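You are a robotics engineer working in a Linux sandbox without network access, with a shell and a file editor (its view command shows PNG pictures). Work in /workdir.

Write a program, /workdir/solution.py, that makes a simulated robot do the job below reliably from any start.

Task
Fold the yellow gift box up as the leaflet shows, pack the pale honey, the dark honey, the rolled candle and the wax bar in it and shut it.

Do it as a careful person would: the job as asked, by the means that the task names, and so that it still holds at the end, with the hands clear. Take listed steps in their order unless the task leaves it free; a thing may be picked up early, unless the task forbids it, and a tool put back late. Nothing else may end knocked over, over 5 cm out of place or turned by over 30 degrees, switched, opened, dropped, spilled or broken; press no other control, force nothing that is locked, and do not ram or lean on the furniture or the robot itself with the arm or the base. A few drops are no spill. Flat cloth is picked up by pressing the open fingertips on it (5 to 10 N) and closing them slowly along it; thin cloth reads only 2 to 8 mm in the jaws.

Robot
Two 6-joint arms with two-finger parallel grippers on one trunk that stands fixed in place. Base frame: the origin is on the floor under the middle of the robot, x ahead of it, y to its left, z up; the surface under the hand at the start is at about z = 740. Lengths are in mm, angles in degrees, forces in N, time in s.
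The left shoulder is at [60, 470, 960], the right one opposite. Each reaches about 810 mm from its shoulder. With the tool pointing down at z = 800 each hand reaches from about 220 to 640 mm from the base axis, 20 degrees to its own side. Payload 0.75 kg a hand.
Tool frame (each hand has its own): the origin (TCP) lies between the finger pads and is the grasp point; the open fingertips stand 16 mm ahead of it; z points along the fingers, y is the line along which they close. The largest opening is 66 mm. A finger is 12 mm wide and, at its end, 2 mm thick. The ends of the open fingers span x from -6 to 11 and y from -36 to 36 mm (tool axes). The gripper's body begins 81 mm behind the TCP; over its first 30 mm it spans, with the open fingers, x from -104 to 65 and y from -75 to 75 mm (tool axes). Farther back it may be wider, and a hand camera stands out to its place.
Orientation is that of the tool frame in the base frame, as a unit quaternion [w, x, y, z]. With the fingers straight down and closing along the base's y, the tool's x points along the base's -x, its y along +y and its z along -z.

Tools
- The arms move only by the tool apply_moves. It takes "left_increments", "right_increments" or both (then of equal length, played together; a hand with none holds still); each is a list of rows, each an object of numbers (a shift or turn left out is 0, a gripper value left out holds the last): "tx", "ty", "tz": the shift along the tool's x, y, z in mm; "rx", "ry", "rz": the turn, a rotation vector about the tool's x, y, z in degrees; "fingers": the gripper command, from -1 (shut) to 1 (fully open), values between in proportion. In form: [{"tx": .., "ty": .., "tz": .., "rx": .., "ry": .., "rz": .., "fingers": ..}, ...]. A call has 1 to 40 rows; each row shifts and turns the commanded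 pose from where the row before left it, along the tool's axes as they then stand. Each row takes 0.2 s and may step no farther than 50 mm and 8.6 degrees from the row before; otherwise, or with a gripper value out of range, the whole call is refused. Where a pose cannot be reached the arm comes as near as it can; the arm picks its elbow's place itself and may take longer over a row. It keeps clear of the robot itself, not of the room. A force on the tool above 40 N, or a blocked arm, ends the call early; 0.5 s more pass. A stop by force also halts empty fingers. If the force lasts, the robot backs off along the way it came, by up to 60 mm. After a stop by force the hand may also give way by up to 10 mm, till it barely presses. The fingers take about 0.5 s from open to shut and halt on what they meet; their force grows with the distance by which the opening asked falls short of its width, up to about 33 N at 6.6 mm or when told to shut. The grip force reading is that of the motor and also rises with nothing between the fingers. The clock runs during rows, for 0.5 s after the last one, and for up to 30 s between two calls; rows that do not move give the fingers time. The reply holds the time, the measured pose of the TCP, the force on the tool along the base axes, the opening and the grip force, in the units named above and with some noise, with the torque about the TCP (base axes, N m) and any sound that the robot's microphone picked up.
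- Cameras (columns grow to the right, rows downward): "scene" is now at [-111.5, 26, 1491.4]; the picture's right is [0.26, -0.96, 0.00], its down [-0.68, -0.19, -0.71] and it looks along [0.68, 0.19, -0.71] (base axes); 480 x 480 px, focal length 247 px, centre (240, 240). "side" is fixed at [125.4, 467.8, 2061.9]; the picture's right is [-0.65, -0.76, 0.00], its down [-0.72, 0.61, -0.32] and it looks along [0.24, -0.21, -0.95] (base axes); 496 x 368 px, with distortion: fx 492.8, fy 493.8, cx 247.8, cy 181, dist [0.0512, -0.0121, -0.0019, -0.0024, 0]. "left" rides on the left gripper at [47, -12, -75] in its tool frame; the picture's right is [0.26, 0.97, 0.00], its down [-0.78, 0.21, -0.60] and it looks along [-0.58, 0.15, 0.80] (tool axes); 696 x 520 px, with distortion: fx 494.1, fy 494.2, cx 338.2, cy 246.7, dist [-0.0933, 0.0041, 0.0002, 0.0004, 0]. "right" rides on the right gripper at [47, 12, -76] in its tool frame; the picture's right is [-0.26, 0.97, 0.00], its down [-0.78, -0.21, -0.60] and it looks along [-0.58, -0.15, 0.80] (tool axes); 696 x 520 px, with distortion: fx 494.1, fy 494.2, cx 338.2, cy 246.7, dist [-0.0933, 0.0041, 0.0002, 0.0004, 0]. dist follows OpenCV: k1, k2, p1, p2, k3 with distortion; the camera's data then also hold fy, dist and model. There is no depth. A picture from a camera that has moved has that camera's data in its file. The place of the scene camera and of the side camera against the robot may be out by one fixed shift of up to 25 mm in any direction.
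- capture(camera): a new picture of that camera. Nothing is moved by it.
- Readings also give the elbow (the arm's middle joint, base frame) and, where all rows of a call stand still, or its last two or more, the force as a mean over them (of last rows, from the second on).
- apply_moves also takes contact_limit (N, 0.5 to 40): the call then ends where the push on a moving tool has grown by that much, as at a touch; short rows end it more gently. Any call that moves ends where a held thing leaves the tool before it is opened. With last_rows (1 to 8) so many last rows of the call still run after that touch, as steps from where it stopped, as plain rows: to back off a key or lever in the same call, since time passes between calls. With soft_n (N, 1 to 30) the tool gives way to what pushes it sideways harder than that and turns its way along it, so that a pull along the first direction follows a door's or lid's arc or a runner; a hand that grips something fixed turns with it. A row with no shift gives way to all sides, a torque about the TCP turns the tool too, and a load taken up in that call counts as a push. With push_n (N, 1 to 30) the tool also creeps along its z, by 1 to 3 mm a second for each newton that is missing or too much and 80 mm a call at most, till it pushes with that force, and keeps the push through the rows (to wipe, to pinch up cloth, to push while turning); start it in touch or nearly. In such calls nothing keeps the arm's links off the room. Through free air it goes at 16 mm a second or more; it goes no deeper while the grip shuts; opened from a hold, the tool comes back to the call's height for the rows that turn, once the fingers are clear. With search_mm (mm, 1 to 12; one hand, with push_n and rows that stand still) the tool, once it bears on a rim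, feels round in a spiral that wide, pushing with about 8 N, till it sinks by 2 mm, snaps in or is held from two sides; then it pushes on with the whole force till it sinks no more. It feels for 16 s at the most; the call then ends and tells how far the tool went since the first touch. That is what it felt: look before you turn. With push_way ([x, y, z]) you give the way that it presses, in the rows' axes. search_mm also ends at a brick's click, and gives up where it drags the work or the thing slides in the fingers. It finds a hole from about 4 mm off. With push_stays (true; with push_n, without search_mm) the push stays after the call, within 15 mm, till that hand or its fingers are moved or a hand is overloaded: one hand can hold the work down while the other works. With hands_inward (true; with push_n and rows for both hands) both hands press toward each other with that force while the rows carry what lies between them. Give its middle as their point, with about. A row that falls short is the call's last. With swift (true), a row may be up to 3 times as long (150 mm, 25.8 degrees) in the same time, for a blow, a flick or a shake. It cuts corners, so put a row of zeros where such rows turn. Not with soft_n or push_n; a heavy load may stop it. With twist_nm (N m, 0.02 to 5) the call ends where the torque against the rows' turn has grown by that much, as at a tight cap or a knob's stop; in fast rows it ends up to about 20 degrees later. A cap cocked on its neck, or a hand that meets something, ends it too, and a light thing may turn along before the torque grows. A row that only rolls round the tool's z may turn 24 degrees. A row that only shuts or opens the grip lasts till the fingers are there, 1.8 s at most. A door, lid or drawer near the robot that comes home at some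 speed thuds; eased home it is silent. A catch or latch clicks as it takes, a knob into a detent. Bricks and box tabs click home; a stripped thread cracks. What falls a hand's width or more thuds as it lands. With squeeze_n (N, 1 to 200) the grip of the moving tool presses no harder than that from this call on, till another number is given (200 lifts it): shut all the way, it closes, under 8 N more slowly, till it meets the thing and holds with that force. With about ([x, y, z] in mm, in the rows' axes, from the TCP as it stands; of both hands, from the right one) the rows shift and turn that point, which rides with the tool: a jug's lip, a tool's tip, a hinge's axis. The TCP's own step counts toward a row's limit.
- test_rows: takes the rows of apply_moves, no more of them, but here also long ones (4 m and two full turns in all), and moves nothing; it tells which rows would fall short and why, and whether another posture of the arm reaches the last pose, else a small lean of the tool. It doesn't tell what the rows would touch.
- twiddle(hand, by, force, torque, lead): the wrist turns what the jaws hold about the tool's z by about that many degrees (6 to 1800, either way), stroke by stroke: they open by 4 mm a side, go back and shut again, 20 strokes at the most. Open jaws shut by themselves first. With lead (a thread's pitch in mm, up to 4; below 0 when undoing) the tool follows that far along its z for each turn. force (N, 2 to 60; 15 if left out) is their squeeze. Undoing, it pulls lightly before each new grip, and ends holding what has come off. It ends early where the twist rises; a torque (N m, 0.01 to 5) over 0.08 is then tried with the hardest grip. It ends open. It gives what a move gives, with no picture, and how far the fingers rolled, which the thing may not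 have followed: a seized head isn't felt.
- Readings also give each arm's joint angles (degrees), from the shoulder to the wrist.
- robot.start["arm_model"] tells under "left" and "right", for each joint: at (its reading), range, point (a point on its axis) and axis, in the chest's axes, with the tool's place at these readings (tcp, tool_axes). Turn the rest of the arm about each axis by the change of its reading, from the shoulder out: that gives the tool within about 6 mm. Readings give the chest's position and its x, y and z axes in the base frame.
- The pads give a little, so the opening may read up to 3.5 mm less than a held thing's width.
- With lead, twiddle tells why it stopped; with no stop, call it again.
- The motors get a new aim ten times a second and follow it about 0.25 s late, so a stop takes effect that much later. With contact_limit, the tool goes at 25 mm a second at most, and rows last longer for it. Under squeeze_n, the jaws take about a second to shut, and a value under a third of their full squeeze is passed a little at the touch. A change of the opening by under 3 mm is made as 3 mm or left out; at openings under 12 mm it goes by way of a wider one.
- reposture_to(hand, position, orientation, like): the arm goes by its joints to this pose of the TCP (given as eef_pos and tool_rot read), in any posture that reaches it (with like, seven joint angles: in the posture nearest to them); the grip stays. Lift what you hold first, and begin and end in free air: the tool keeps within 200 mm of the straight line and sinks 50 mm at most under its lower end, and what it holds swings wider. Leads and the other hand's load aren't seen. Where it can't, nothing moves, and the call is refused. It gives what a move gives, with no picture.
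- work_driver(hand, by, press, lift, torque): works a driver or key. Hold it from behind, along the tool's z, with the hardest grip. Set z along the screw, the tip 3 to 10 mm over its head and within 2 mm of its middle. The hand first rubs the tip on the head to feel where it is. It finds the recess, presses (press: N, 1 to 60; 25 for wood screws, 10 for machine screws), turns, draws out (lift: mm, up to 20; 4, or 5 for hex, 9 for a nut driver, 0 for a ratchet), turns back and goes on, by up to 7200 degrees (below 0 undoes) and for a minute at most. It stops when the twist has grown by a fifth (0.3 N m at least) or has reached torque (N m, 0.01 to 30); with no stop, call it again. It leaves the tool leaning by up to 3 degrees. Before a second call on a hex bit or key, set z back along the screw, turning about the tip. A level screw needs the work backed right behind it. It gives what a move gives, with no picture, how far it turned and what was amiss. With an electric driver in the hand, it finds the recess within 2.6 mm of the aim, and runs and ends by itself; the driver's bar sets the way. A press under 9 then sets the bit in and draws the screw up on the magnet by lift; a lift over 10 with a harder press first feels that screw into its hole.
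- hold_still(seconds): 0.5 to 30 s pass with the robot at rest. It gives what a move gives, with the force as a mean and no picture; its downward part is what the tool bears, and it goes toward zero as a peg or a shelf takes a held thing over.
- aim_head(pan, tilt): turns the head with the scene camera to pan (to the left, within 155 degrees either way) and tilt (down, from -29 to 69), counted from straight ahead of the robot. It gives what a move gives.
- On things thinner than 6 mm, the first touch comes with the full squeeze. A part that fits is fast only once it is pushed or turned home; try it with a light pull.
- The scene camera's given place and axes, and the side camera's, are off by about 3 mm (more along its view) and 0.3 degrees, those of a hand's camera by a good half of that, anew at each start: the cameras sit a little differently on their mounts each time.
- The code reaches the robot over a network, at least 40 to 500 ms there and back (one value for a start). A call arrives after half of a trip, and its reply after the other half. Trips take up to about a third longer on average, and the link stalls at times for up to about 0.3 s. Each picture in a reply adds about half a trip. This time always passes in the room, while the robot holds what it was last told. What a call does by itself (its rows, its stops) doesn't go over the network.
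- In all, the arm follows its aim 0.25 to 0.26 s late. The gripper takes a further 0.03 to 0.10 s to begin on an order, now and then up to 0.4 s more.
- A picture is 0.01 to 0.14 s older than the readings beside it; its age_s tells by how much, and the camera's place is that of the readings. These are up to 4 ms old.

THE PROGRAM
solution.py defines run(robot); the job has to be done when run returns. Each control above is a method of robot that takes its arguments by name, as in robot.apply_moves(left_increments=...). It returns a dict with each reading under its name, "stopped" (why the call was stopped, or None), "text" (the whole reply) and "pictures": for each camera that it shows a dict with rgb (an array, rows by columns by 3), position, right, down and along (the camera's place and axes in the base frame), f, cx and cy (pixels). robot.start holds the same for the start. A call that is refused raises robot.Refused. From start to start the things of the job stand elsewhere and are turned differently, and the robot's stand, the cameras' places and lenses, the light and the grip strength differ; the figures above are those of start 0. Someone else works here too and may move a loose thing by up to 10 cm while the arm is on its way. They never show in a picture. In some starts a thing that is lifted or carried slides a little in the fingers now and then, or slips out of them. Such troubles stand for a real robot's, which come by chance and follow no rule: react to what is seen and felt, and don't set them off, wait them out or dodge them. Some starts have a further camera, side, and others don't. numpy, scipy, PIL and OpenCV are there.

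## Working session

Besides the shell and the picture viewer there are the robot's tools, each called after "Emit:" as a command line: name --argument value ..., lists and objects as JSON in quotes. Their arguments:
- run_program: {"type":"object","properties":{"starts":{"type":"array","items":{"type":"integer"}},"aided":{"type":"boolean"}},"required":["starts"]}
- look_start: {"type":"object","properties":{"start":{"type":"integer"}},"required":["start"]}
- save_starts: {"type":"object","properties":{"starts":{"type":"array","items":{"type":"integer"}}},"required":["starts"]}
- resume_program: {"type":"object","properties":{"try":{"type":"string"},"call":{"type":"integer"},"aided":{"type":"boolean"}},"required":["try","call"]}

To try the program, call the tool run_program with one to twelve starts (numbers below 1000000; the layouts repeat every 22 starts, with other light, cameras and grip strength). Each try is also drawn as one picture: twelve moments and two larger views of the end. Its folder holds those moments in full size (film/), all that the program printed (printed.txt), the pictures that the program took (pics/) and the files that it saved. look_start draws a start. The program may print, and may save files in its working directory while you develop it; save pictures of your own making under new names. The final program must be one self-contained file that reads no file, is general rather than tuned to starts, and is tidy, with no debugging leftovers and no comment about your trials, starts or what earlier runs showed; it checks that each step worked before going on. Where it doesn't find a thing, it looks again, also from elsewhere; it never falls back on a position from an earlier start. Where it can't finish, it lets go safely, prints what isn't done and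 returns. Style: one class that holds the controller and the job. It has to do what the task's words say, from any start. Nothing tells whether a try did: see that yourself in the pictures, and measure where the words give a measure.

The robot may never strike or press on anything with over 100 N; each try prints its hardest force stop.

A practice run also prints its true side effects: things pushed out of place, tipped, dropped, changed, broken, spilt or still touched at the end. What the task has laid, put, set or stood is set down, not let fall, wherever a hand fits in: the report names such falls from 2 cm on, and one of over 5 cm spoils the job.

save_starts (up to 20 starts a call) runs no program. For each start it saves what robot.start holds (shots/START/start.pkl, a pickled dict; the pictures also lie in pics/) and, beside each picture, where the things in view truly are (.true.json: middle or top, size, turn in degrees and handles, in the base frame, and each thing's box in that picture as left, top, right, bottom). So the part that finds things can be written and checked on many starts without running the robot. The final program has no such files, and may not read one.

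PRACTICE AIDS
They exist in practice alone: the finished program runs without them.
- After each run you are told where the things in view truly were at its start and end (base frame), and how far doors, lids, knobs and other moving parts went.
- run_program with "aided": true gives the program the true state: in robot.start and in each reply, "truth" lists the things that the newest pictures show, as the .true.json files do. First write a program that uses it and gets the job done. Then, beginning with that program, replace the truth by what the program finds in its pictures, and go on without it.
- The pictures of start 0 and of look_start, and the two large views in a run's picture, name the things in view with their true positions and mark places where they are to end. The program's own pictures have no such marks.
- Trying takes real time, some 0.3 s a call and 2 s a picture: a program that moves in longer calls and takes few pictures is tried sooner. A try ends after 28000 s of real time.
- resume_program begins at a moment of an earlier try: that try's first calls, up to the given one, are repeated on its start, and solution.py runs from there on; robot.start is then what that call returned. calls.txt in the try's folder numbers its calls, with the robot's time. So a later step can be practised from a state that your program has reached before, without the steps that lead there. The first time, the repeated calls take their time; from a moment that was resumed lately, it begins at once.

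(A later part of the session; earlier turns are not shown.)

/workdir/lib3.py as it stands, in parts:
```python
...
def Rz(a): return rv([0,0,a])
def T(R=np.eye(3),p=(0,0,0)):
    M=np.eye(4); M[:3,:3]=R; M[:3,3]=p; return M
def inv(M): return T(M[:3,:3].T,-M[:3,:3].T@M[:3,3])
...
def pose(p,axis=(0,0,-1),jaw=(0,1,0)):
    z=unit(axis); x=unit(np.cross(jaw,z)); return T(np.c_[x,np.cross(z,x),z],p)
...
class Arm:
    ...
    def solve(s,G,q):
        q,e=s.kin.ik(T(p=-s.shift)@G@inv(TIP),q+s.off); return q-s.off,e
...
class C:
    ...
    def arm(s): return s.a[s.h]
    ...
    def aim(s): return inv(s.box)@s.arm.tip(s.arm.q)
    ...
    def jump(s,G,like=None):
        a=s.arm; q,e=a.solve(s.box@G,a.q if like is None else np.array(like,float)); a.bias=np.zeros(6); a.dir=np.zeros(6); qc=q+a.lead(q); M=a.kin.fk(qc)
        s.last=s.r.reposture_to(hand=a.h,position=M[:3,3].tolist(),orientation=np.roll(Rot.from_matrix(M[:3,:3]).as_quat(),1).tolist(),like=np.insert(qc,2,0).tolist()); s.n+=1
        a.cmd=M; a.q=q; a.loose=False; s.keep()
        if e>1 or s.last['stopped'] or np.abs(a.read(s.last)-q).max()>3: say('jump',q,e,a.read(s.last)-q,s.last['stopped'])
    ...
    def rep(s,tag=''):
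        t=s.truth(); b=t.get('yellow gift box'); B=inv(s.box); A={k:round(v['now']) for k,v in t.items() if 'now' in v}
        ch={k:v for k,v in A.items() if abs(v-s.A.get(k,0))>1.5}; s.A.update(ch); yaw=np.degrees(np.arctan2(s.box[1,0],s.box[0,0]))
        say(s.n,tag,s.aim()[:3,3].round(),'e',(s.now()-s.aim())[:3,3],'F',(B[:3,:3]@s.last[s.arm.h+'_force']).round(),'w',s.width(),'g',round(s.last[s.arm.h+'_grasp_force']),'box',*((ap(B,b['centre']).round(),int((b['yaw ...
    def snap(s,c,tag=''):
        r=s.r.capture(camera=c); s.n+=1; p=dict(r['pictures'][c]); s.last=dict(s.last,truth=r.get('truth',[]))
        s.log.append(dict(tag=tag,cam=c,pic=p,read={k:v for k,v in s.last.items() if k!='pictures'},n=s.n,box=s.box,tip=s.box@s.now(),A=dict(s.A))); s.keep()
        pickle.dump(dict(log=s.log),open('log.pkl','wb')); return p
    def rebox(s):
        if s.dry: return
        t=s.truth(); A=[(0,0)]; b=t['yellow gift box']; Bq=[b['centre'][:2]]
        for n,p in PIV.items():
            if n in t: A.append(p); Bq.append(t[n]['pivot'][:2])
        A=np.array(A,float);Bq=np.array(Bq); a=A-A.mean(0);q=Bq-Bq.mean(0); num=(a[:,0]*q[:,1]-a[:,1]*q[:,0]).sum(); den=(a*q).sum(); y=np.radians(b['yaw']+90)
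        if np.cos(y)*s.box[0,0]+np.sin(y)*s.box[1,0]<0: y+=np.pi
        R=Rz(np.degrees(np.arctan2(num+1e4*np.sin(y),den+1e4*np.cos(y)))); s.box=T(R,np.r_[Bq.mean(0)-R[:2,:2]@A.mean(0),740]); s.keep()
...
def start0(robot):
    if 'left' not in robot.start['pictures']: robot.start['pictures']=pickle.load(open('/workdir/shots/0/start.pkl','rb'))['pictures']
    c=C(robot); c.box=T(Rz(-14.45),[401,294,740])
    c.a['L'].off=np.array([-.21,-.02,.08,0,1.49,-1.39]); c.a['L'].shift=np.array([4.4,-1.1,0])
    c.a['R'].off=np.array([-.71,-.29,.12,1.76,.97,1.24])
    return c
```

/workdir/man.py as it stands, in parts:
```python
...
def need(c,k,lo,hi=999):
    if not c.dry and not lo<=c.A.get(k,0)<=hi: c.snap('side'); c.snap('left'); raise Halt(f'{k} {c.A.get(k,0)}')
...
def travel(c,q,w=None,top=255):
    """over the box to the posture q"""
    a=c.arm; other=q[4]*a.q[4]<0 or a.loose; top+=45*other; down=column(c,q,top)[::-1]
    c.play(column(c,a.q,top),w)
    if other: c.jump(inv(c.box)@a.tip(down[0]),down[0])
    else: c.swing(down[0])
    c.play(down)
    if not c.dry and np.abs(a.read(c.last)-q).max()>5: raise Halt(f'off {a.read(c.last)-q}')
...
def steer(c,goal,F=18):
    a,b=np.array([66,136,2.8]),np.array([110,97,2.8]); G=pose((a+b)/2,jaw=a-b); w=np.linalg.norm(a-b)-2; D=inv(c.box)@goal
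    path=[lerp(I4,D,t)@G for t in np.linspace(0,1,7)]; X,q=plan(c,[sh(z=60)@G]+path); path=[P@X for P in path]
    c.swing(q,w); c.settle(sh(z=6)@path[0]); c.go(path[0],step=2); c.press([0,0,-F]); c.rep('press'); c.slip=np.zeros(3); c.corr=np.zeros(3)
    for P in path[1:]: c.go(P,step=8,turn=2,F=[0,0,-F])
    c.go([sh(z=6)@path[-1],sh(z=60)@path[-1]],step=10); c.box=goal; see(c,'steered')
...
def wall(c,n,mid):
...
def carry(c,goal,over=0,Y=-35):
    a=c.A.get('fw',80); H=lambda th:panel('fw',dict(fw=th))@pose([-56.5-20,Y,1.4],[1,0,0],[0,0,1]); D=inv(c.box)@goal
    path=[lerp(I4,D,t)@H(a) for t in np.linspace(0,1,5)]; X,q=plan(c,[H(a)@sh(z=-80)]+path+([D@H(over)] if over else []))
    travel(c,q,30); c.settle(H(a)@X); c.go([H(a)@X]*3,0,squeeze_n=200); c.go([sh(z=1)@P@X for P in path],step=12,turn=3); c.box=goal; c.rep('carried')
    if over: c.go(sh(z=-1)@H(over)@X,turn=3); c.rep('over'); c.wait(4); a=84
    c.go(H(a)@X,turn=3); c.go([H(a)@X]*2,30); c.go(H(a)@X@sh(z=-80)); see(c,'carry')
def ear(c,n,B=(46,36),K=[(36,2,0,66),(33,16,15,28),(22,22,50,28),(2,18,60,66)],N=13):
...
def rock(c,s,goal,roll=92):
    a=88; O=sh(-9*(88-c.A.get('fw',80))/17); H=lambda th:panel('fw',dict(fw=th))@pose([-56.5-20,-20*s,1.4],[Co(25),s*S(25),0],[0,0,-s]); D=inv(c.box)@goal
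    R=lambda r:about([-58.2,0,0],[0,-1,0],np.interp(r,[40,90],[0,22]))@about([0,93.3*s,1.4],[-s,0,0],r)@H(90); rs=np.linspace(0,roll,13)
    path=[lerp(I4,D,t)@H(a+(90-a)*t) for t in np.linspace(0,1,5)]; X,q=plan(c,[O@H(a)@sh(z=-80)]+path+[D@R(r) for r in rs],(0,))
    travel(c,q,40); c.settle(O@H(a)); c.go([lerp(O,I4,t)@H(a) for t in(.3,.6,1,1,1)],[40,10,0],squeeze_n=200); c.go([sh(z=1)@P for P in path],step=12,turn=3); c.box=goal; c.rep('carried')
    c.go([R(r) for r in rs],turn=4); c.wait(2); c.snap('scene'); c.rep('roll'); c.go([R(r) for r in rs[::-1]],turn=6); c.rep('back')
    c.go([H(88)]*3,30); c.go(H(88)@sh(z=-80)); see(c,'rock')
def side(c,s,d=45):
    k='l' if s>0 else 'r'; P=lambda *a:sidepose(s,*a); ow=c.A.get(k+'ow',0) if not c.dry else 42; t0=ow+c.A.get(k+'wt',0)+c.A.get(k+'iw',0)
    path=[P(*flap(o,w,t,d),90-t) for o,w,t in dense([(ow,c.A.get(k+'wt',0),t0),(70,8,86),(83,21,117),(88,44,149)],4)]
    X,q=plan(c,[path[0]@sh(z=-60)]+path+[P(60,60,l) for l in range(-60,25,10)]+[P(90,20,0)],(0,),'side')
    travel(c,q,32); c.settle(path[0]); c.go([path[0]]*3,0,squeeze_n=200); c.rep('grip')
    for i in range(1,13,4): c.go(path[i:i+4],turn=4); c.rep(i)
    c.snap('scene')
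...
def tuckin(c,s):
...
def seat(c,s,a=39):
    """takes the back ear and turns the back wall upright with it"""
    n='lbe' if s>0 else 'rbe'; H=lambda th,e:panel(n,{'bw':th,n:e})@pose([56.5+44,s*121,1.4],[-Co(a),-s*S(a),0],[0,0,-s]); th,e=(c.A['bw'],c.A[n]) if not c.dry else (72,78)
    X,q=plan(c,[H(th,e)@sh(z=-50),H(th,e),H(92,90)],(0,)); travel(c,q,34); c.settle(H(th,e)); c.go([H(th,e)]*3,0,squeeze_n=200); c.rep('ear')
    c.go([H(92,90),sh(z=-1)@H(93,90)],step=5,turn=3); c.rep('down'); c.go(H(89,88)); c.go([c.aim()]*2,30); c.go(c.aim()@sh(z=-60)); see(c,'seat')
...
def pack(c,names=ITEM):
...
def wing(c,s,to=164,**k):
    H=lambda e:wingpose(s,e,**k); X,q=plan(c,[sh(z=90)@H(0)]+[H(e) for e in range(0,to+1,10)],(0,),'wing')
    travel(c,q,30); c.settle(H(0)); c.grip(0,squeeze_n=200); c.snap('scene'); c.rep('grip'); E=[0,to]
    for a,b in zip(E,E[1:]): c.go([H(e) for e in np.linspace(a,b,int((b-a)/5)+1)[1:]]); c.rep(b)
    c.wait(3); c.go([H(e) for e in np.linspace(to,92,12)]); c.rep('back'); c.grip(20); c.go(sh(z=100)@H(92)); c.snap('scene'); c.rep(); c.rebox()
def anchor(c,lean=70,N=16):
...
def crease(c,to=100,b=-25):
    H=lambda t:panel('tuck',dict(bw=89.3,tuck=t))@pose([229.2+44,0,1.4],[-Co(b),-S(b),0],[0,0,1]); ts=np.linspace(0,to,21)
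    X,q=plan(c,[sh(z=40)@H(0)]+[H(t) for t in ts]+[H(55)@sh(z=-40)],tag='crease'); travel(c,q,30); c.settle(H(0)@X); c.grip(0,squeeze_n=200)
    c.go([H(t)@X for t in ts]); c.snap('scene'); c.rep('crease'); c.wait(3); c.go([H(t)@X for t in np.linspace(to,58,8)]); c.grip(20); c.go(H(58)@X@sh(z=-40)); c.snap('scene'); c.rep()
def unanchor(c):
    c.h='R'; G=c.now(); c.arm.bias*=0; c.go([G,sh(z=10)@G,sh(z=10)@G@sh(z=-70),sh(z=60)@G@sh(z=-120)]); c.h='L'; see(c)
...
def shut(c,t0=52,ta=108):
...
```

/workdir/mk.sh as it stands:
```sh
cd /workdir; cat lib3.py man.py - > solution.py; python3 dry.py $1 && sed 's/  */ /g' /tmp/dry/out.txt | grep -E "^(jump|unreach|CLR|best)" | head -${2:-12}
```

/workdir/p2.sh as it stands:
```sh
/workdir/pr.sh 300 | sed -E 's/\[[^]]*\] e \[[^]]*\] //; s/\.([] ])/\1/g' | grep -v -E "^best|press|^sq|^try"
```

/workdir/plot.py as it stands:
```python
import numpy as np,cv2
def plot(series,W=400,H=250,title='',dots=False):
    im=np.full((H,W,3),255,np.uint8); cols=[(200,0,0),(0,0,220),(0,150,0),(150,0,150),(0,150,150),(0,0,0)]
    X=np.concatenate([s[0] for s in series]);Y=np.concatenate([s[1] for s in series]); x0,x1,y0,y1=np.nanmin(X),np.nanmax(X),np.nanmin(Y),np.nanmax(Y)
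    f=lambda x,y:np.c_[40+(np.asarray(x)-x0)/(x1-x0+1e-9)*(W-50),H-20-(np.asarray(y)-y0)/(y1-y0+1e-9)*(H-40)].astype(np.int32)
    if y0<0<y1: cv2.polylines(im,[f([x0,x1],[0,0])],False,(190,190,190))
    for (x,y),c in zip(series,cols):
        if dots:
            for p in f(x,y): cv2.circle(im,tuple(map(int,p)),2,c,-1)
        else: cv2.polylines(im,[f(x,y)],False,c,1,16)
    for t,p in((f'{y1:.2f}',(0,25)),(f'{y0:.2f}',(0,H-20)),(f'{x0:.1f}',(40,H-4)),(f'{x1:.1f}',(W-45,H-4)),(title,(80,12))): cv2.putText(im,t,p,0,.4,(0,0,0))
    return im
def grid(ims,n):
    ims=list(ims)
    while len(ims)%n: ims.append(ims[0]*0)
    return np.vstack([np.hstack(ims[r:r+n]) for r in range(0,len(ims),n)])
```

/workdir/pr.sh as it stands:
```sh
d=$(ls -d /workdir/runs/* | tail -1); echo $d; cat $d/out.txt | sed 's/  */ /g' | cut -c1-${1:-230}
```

View /workdir/v/a.png

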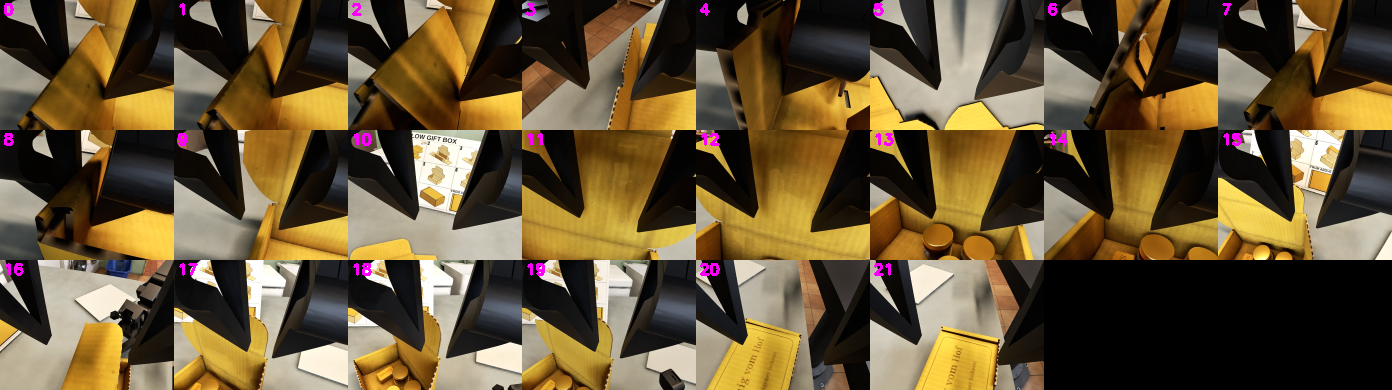

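```bash
cd /workdir && ./mk.sh 0 40 <<'E' | tr '\n' ';' | cut -c1-1800
W=T(Rz(-10),[415,390,740])
def see(c,tag=''):
    c.snap('side',tag); c.rep(tag); c.rebox(); t=c.last['truth']; c.log.pop()
    if not tag or c.h!='L': return
    az=np.degrees(np.arctan2(c.box[1,3]-470,c.box[0,3]-60))
    for da,d,z in((-8,95,260),(25,110,330)):
        G=inv(c.box)@T(Rz(az+da),c.box[:3,3])@pose([-d,0,z]); q=c.arm.solve(c.box@G,np.array([0,0,90,0,90,0]))[0]
        travel(c,q,66); c.snap('left',tag); c.log[-1]['truth']=t+c.last['truth']
def job(robot):
    c=start0(robot); c.jump(c.aim())
    steer(c,T(Rz(30),[385,340,740])); wall(c,'lbe',W); need(c,'bw',80); wall(c,'lfe',c.box); need(c,'fw',80); carry(c,W)
    for n in('rfe','lfe','rbe','lbe'): ear(c,n)
    for s in(-1,1): rock(c,s,W)
    seat(c,1); side(c,1); tuckin(c,1); side(c,-1); tuckin(c,-1); carry(c,T(Rz(20),[415,380,740]),Y=0); c.it={}; pack(c); carry(c,T(Rz(-25),[365,280,740]),Y=0)
    anchor(c); wing(c,-1); see(c,'wing'); need(c,'rlw',87); wing(c,1); crease(c,b=25); unanchor(c); see(c,'crease'); shut(c,c.A.get('tuck',0) if not c.dry else 52); see(c,'shut')
E
```

```text
dry ok 689;best 32 1 [ 11. 31. 92. 0. 55. -134.];best 28 0 [ -2. 14. 121. 0. 44. 29.];best 19 0 [-27. 40. 97. 34. 87. 154.];best 26 0 [ -9. 7. 131. 0. 40. -18.];best 16 1 [ -50. 22. 139. 67. 58. -101.];best 18 0 [ 23. -4. 138. -4. 34. -73.];best rfe 26 1 [ 57. 33. 97. -26. 76. -34.];best lfe 29 0 [-33. 30. 104. 28. 72. 38.];best rbe 6 1 [ 51. 53. 63. 148. -99. -37.];best lbe 11 0 [ -27. 49. 72. -147. -94. 39.];best 30 0 [ -13. 9. 127. 29. 55. -131.];best 33 0 [ 39. 11. 124. -27. 57. 137.];best 20 0 [ -10. 10. 122. -154. -35. 130.];best side 8 0 [-44. 31. 99. 45. 80. -64.];best side 11 0 [ 69. 38. 86. -43. 87. 64.];best 17 0 [ 15. -4. 139. -1. 34. -83.];best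 pale honey -99;best pale honey 20.5;best dark honey 9.92312018335175;best rolled candle -99;best rolled candle 21.6;best wax bar -99;best wax bar 8.935892936393744;best 17 0 [ 28. 1. 133. -12. 39. -32.];best anchor 70 11 0 [ 69. 60. 67. -3. -18. 90.];best wing 32 0 [ 55. 24. 72. -15. 92. 121.];best wing 38 0 [ 5. 17. 83. 17. 85. -110.];best crease 20 0 [18. 12. 87. 25. 84. 81.];best shut 11 1 [ 30. 40. 59. 3. 113. 96.];
```

Emit:
run_program --starts '[0]' --aided true

```text
start 0: the program ran to its end; ended at 1416 s after 678 calls; force stops 1, the hardest at 45 N; side effects: none; picture: runs/096_start0/film.png
truly, at the start (base frame, mm): yellow gift box middle [401.0, 294.0, 741.0], turned -104.0 degrees; pale honey middle [479.0, -148.0, 767.0], turned 146.0 degrees; yellow gift box inside top [405.0, 293.0, 743.0], turned -104.0 degrees; dark honey middle [413.0, -103.0, 767.0], turned 146.0 degrees; rolled candle middle [536.0, -65.0, 765.0], turned 146.0 degrees; wax bar middle [469.0, -20.0, 758.0], turned -124.0 degrees; yellow gift box right outer wall middle [370.0, 173.0, 741.0], turned to -0.0 degrees (shut 90.0, open 0.0); yellow gift box right front ear middle [288.0, 204.0, 741.0], turned to -0.0 degrees (shut 90.0, open 0.0); honey gift fittings board middle [474.0, -84.0, 744.0], turned 146.0 degrees; yellow gift box right wall top middle [361.0, 139.0, 741.0], turned to 0.0 degrees (shut 90.0, open 0.0); yellow gift box front wall middle [316.0, 316.0, 741.0], turned to 0.0 degrees (shut 90.0, open 0.0); yellow gift box right back ear middle [456.0, 161.0, 741.0], turned to 0.0 degrees (shut 90.0, open 0.0); yellow gift box right inner wall middle [353.0, 106.0, 741.0], turned to 0.0 degrees (shut 90.0, open 0.0); yellow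 gift box back wall middle [486.0, 272.0, 741.0], turned to -0.0 degrees (shut 90.0, open 0.0); yellow gift box left front ear middle [345.0, 427.0, 741.0], turned to -0.0 degrees (shut 90.0, open 0.0); yellow gift box left outer wall middle [432.0, 415.0, 741.0], turned to -0.0 degrees (shut 90.0, open 0.0)
truly, at the end (base frame, mm): yellow gift box middle [350.0, 286.0, 741.0], turned -104.0 degrees; yellow gift box right wall top middle [329.0, 198.0, 805.0], turned to 86.8 degrees (shut 90.0, open 0.0); yellow gift box right lid wing middle [330.0, 208.0, 784.0], turned to 93.3 degrees (shut 90.0, open 0.0); yellow gift box right outer wall middle [328.0, 195.0, 773.0], turned to 89.6 degrees (shut 90.0, open 0.0); yellow gift box right inner wall middle [330.0, 202.0, 774.0], turned to 92.5 degrees (shut 90.0, open 0.0); yellow gift box lid middle [351.0, 285.0, 807.0], turned to 85.8 degrees (shut 90.0, open 0.0); yellow gift box tuck flap middle [298.0, 299.0, 782.0], turned to 93.6 degrees (shut 90.0, open 0.0); yellow gift box front wall middle [295.0, 299.0, 773.0], turned to 89.3 degrees (shut 90.0, open 0.0); yellow gift box back wall middle [405.0, 272.0, 773.0], turned to 91.2 degrees (shut 90.0, open 0.0); honey gift fittings board middle [474.0, -84.0, 744.0], turned 146.0 degrees; yellow gift box left lid wing middle [369.0, 365.0, 784.0], turned to 91.5 degrees (shut 90.0, open 0.0); yellow gift box left wall top middle [372.0, 373.0, 805.0], turned to 78.1 degrees (shut 90.0, open 0.0); yellow gift box left inner wall middle [371.0, 369.0, 775.0], turned to 101.1 degrees (shut 90.0, open 0.0); yellow gift box left outer wall middle [373.0, 376.0, 773.0], turned to 89.7 degrees (shut 90.0, open 0.0)
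truly, parts that move: yellow gift box right outer wall turns from 90 (shut) to 0 (open) degrees: -0 at the start, -0 to 90.5 on the way, 89.6 at the end; yellow gift box right front ear turns from 90 (shut) to 0 (open) degrees: -0 at the start, -7.3 to 148.5 on the way, 89.5 at the end; yellow gift box right wall top turns from 90 (shut) to 0 (open) degrees: 0 at the start, 0 to 99.4 on the way, 86.8 at the end; yellow gift box front wall turns from 90 (shut) to 0 (open) degrees: 0 at the start, 0 to 145 on the way, 89.3 at the end; yellow gift box right back ear turns from 90 (shut) to 0 (open) degrees: 0 at the start, -7.9 to 130 on the way, 89.5 at the end; yellow gift box right inner wall turns from 90 (shut) to 0 (open) degrees: 0 at the start, 0 to 104.4 on the way, 92.5 at the end; yellow gift box back wall turns from 90 (shut) to 0 (open) degrees: -0 at the start, -0 to 145.4 on the way, 91.2 at the end; yellow gift box left front ear turns from 90 (shut) to 0 (open) degrees: -0 at the start, -19.8 to 148.5 on the way, 89.5 at the end
```

```bash
cd /workdir; ./p2.sh | grep -E "=|HALT|STOP|text" | sed -E 's/F \[[^]]*\] w [0-9.]+ g [0-9]+ //' | cut -c1-90 | tr '\n' ';'
```

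```text
36 lbe box [ 1 -1 2] 0 0 lbe=26;52 grip box [-0 -7 2] 0 0 lbe=46;56 held box [-4 -7 4] -2 2 lbe=-21 low=2 lfe=2 bw=145;57 back box [-10 -3 15] -7 6 lbe=6 lwt=3 bw=92;60 off box [-9 -3 1] -7 0 lbe=4 lwt=1 low=0 bw=84;77 STOP stopped in row 2 (left hand): the force on the tool passed its limit at 45 N (the ;79 lfe box [-1 -8 1] 1 0 lfe=24 bw=82;92 grip box [ 2 -7 2] 1 0 lfe=44 bw=79;95 held box [ 2 -8 3] -2 1 lfe=-20 fw=145;96 back box [ 8 -3 7] 4 3 lfe=4 low=2 fw=90;99 off box [ 8 -3 1] 4 0 low=0 fw=85;115 carried box [2 0 2] 0 0 rfe=-7 rbe=-8;144 top box [ 0 -3 1] -1 0 rfe=148 fw=72;147 rfe box [ 2 -3 2] -1 0 rfe=85;172 top box [-0 3 1] 0 0 lfe=148 bw=77;175 lfe box [2 4 1] 0 0 lfe=85;200 top box [ 1 -1 1] 0 0 rbe=130 bw=69;203 rbe box [3 4 1] 0 0 rbe=74;228 top box [0 1 1] 0 0 lbe=134;231 lbe box [ 2 -4 2] 0 0 lbe=77;247 carried box [-0 1 2] 0 0 fw=90;250 roll box [-41 -86 109] -88 87 fw=80 rfe=89 bw=71 row=86;251 back box [-1 -1 2] 0 0 fw=90 rfe=86 row=44;254 rock box [ 0 -1 1] 0 0 fw=85;270 carried box [2 0 2] 0 0 fw=90;273 roll box [-39 91 109] 88 88 fw=82 lfe=89 bw=73 low=88;274 back box [2 1 3] 0 1 fw=90 lfe=86 low=44;277 rock box [3 2 1] 0 0 fw=85;293 down box [ 6 -3 2] 3 0 lbe=87 low=37 bw=91;297 seat box [ 7 -2 1] 4 0 lbe=78 bw=84;312 1 box [-0 -2 2] 0 0 liw=8 lwt=8 low=69 lbe=84 bw=79;313 5 box [0 2 2] 0 0 liw=15 lwt=17 low=85 lfe=89 lbe=88;314 9 box [-2 3 2] 0 0 liw=20 lwt=38 low=90 lbe=91;316 open box [-1 3 1] 0 0 lwt=60 lbe=94;317 (48, 68, 15, 0) box [0 1 1] 0 0 liw=16 lwt=77 low=86 lbe=88;318 (48, 67, 12, -64) box [ 1 -2 1] 0 0 lwt=81 low=82;319 (44, 65, 10, -45) box [ 0 -9 1] 0 0 lwt=79 low=86 lbe=90;320 (38, 54, 4, -43) box [ 2 -11 1] 0 0 lwt=75 liw=32 low=90 lfe=91 lbe=98 bw=81;321 (36, 44, 0, -39) box [ 2 -17 1] 0 0 liw=52 lbe=96;322 (68, 33, 0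, -27) box [ 0 -0 1] 0 0 liw=81 lwt=73 lfe=89 lbe=91;323 (66, 18, 0, -29) box [ 2 -1 2] -1 0 liw=88 lbe=89;324 (74, 18, 2, -22) box [-1 1 1] -1 0 liw=94;325 (80, 20, 6, -15) box [2 0 2] 0 0 liw=106 lwt=68;326 (85, 21, 6, -9) box [0 1 4] 0 2 liw=112;329 11 box [ 3 -3 3] 0 1 liw=104 lwt=76 bw=83;330 16 box [ 4 -6 4] 0 1 liw=102 lwt=78;331 text: ['heard: click, click'];331 21 box [ 5 -9 5] 0 2 lwt=80;332 (70, 24, 0, -40) box [ 1 -4 1] 0 0 lwt=78 fw=87 bw=86;349 grip box [1 1 2] 0 0 rbe=83;350 1 box [0 6 2] 0 0 riw=10 rwt=10 row=66 rbe=86;351 5 box [1 7 2] 0 0 riw=21 rwt=20 rfe=88 row=76 rbe=88;352 9 box [1 6 1] 0 0 riw=24 rwt=44 row=81;354 open box [1 5 1] 0 0 riw=22 rwt=65;355 (48, 68, 15, 0) box [1 7 1] 0 0 riw=17 rwt=84 row=77 bw=88;357 (48, 67, 12, -64) box [ 1 10 1] 0 0 rwt=88 row=74;358 (44, 65, 10, -45) box [ 1 12 1] 0 0 rwt=84 row=82;359 (38, 54, 4, -43) box [ 2 13 1] 0 0 rwt=89 row=90 rfe=90 rbe=90;360 (36, 44, 0, -39) box [ 1 16 1] 0 0 rwt=99 riw=24;361 (68, 33, 0, -27) box [ 2 -3 1] 0 0 riw=52;362 (66, 18, 0, -29) box [-0 -1 1] 0 0 riw=60;363 (74, 18, 2, -22) box [ 2 -1 1] 1 0 riw=84 rwt=83;364 (80, 20, 6, -15) box [ 0 -3 3] 1 0 riw=95 rwt=76;365 (85, 21, 6, -9) box [ 1 -3 3] 0 0 riw=104 rwt=71;366 (88, 21, 0, -4) box [-0 0 3] 0 1 rwt=77;368 text: ['heard: click, click'];368 11 box [3 2 4] 0 2 riw=97 rwt=83;369 (70, 24, 0, -40) box [2 2 1] 0 0 riw=95 fw=89;565 carried box [-0 3 2] 1 0 bw=90;586 anchor box [-0 -0 2] 0 0 rwt=86 riw=93;596 164 box [-1 -1 1] 0 0 rlw=160 lid=-5 tuck=-31;598 back box [-15 -2 2] 10 0 rlw=99 lid=-2 tuck=0;601 box [-15 -2 1] 10 0 rlw=93;617 164 box [-1 -0 2] 0 0 llw=159 lid=-4 tuck=-34;619 back box [-1 1 1] 0 0 llw=92 lid=-1 tuck=1;631 crease box [ 0 -1 1] 0 0 tuck=99 lid=1;636 box [ 0 -1 1] 0 0 tuck=57 lid=-1;653 (12, 70) box [ 0 -0 1] 0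 0 tuck=68 lid=10;654 (16, 90) box [ 0 -0 1] 0 0 tuck=88 lid=14;655 (18, 108) box [ 0 -0 1] 0 0 tuck=106;656 (35, 108) box [ 0 -0 1] 0 0 tuck=113 lid=27;657 (55, 108) box [ 0 -0 1] 0 0 tuck=122 lid=46;658 (66, 108) box [ 1 -1 1] 0 0 tuck=125 lid=58;660 (70, np.float64(17.543567453382348), 66) box [-12 -1 1] 0 0 tuck=105 lid=60;661 (82, -2, 66) box [-12 -1 1] 0 0 lid=76 tuck=101;662 (89, -8, 66) box [-12 -1 1] 0 0 lid=86 tuck=94;
```

```bash
cd /workdir && mkdir -p data && cp runs/096_start0/log.pkl data/096.pkl && cp runs/003_start0/log.pkl data/003.pkl; grep -A3 "^77 STOP" runs/096_start0/out.txt | cut -c1-300; python3 - <<'E'
import pickle,glob,numpy as np,cv2
from plot import grid
L=[l for l in pickle.load(open('data/096.pkl','rb'))['log'] if 'truth' in l]
ims=[]
for i,l in enumerate(L):
    if i%2 and i not in(7,21,29,45,47): continue
    im=cv2.resize(l['pic']['rgb'][::-1,::-1,::-1],(232,173),interpolation=cv2.INTER_AREA).copy(); cv2.putText(im,f"{i} {l['tag']}",(3,14),0,.5,(255,0,255),2); ims.append(im)
cv2.imwrite('v/a.png',grid(ims,6))
cv2.imwrite('v/b.png',grid([L[i]['pic']['rgb'][::-1,::-1,::-1] for i in(22,38)],2))
E
```

```text
77 STOP stopped in row 2 (left hand): the force on the tool passed its limit at 45 N (the readings are from after the 
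lfe 2 w60.5 g7 F[-3.  2. 29.] A142,-0.3 B81,2.0 | 50 w49.1 g8 F[-0.  7. 20.] A117,39.6 B84,3.7 | 24 w62.6 g0 F[-0. -1.  9.] A125,50.1 B83,3.5 |
79 lfe [-85. 114.  80.] e [-5.6 -5.4 -9.6] F [ 1. -0. -6.] w 65.5 g 0 box [-1. -8.  1.] 1 0 lfe=24 bw=82
best  14 1 [ -49.   23.  136.   63.   60. -100.]
```

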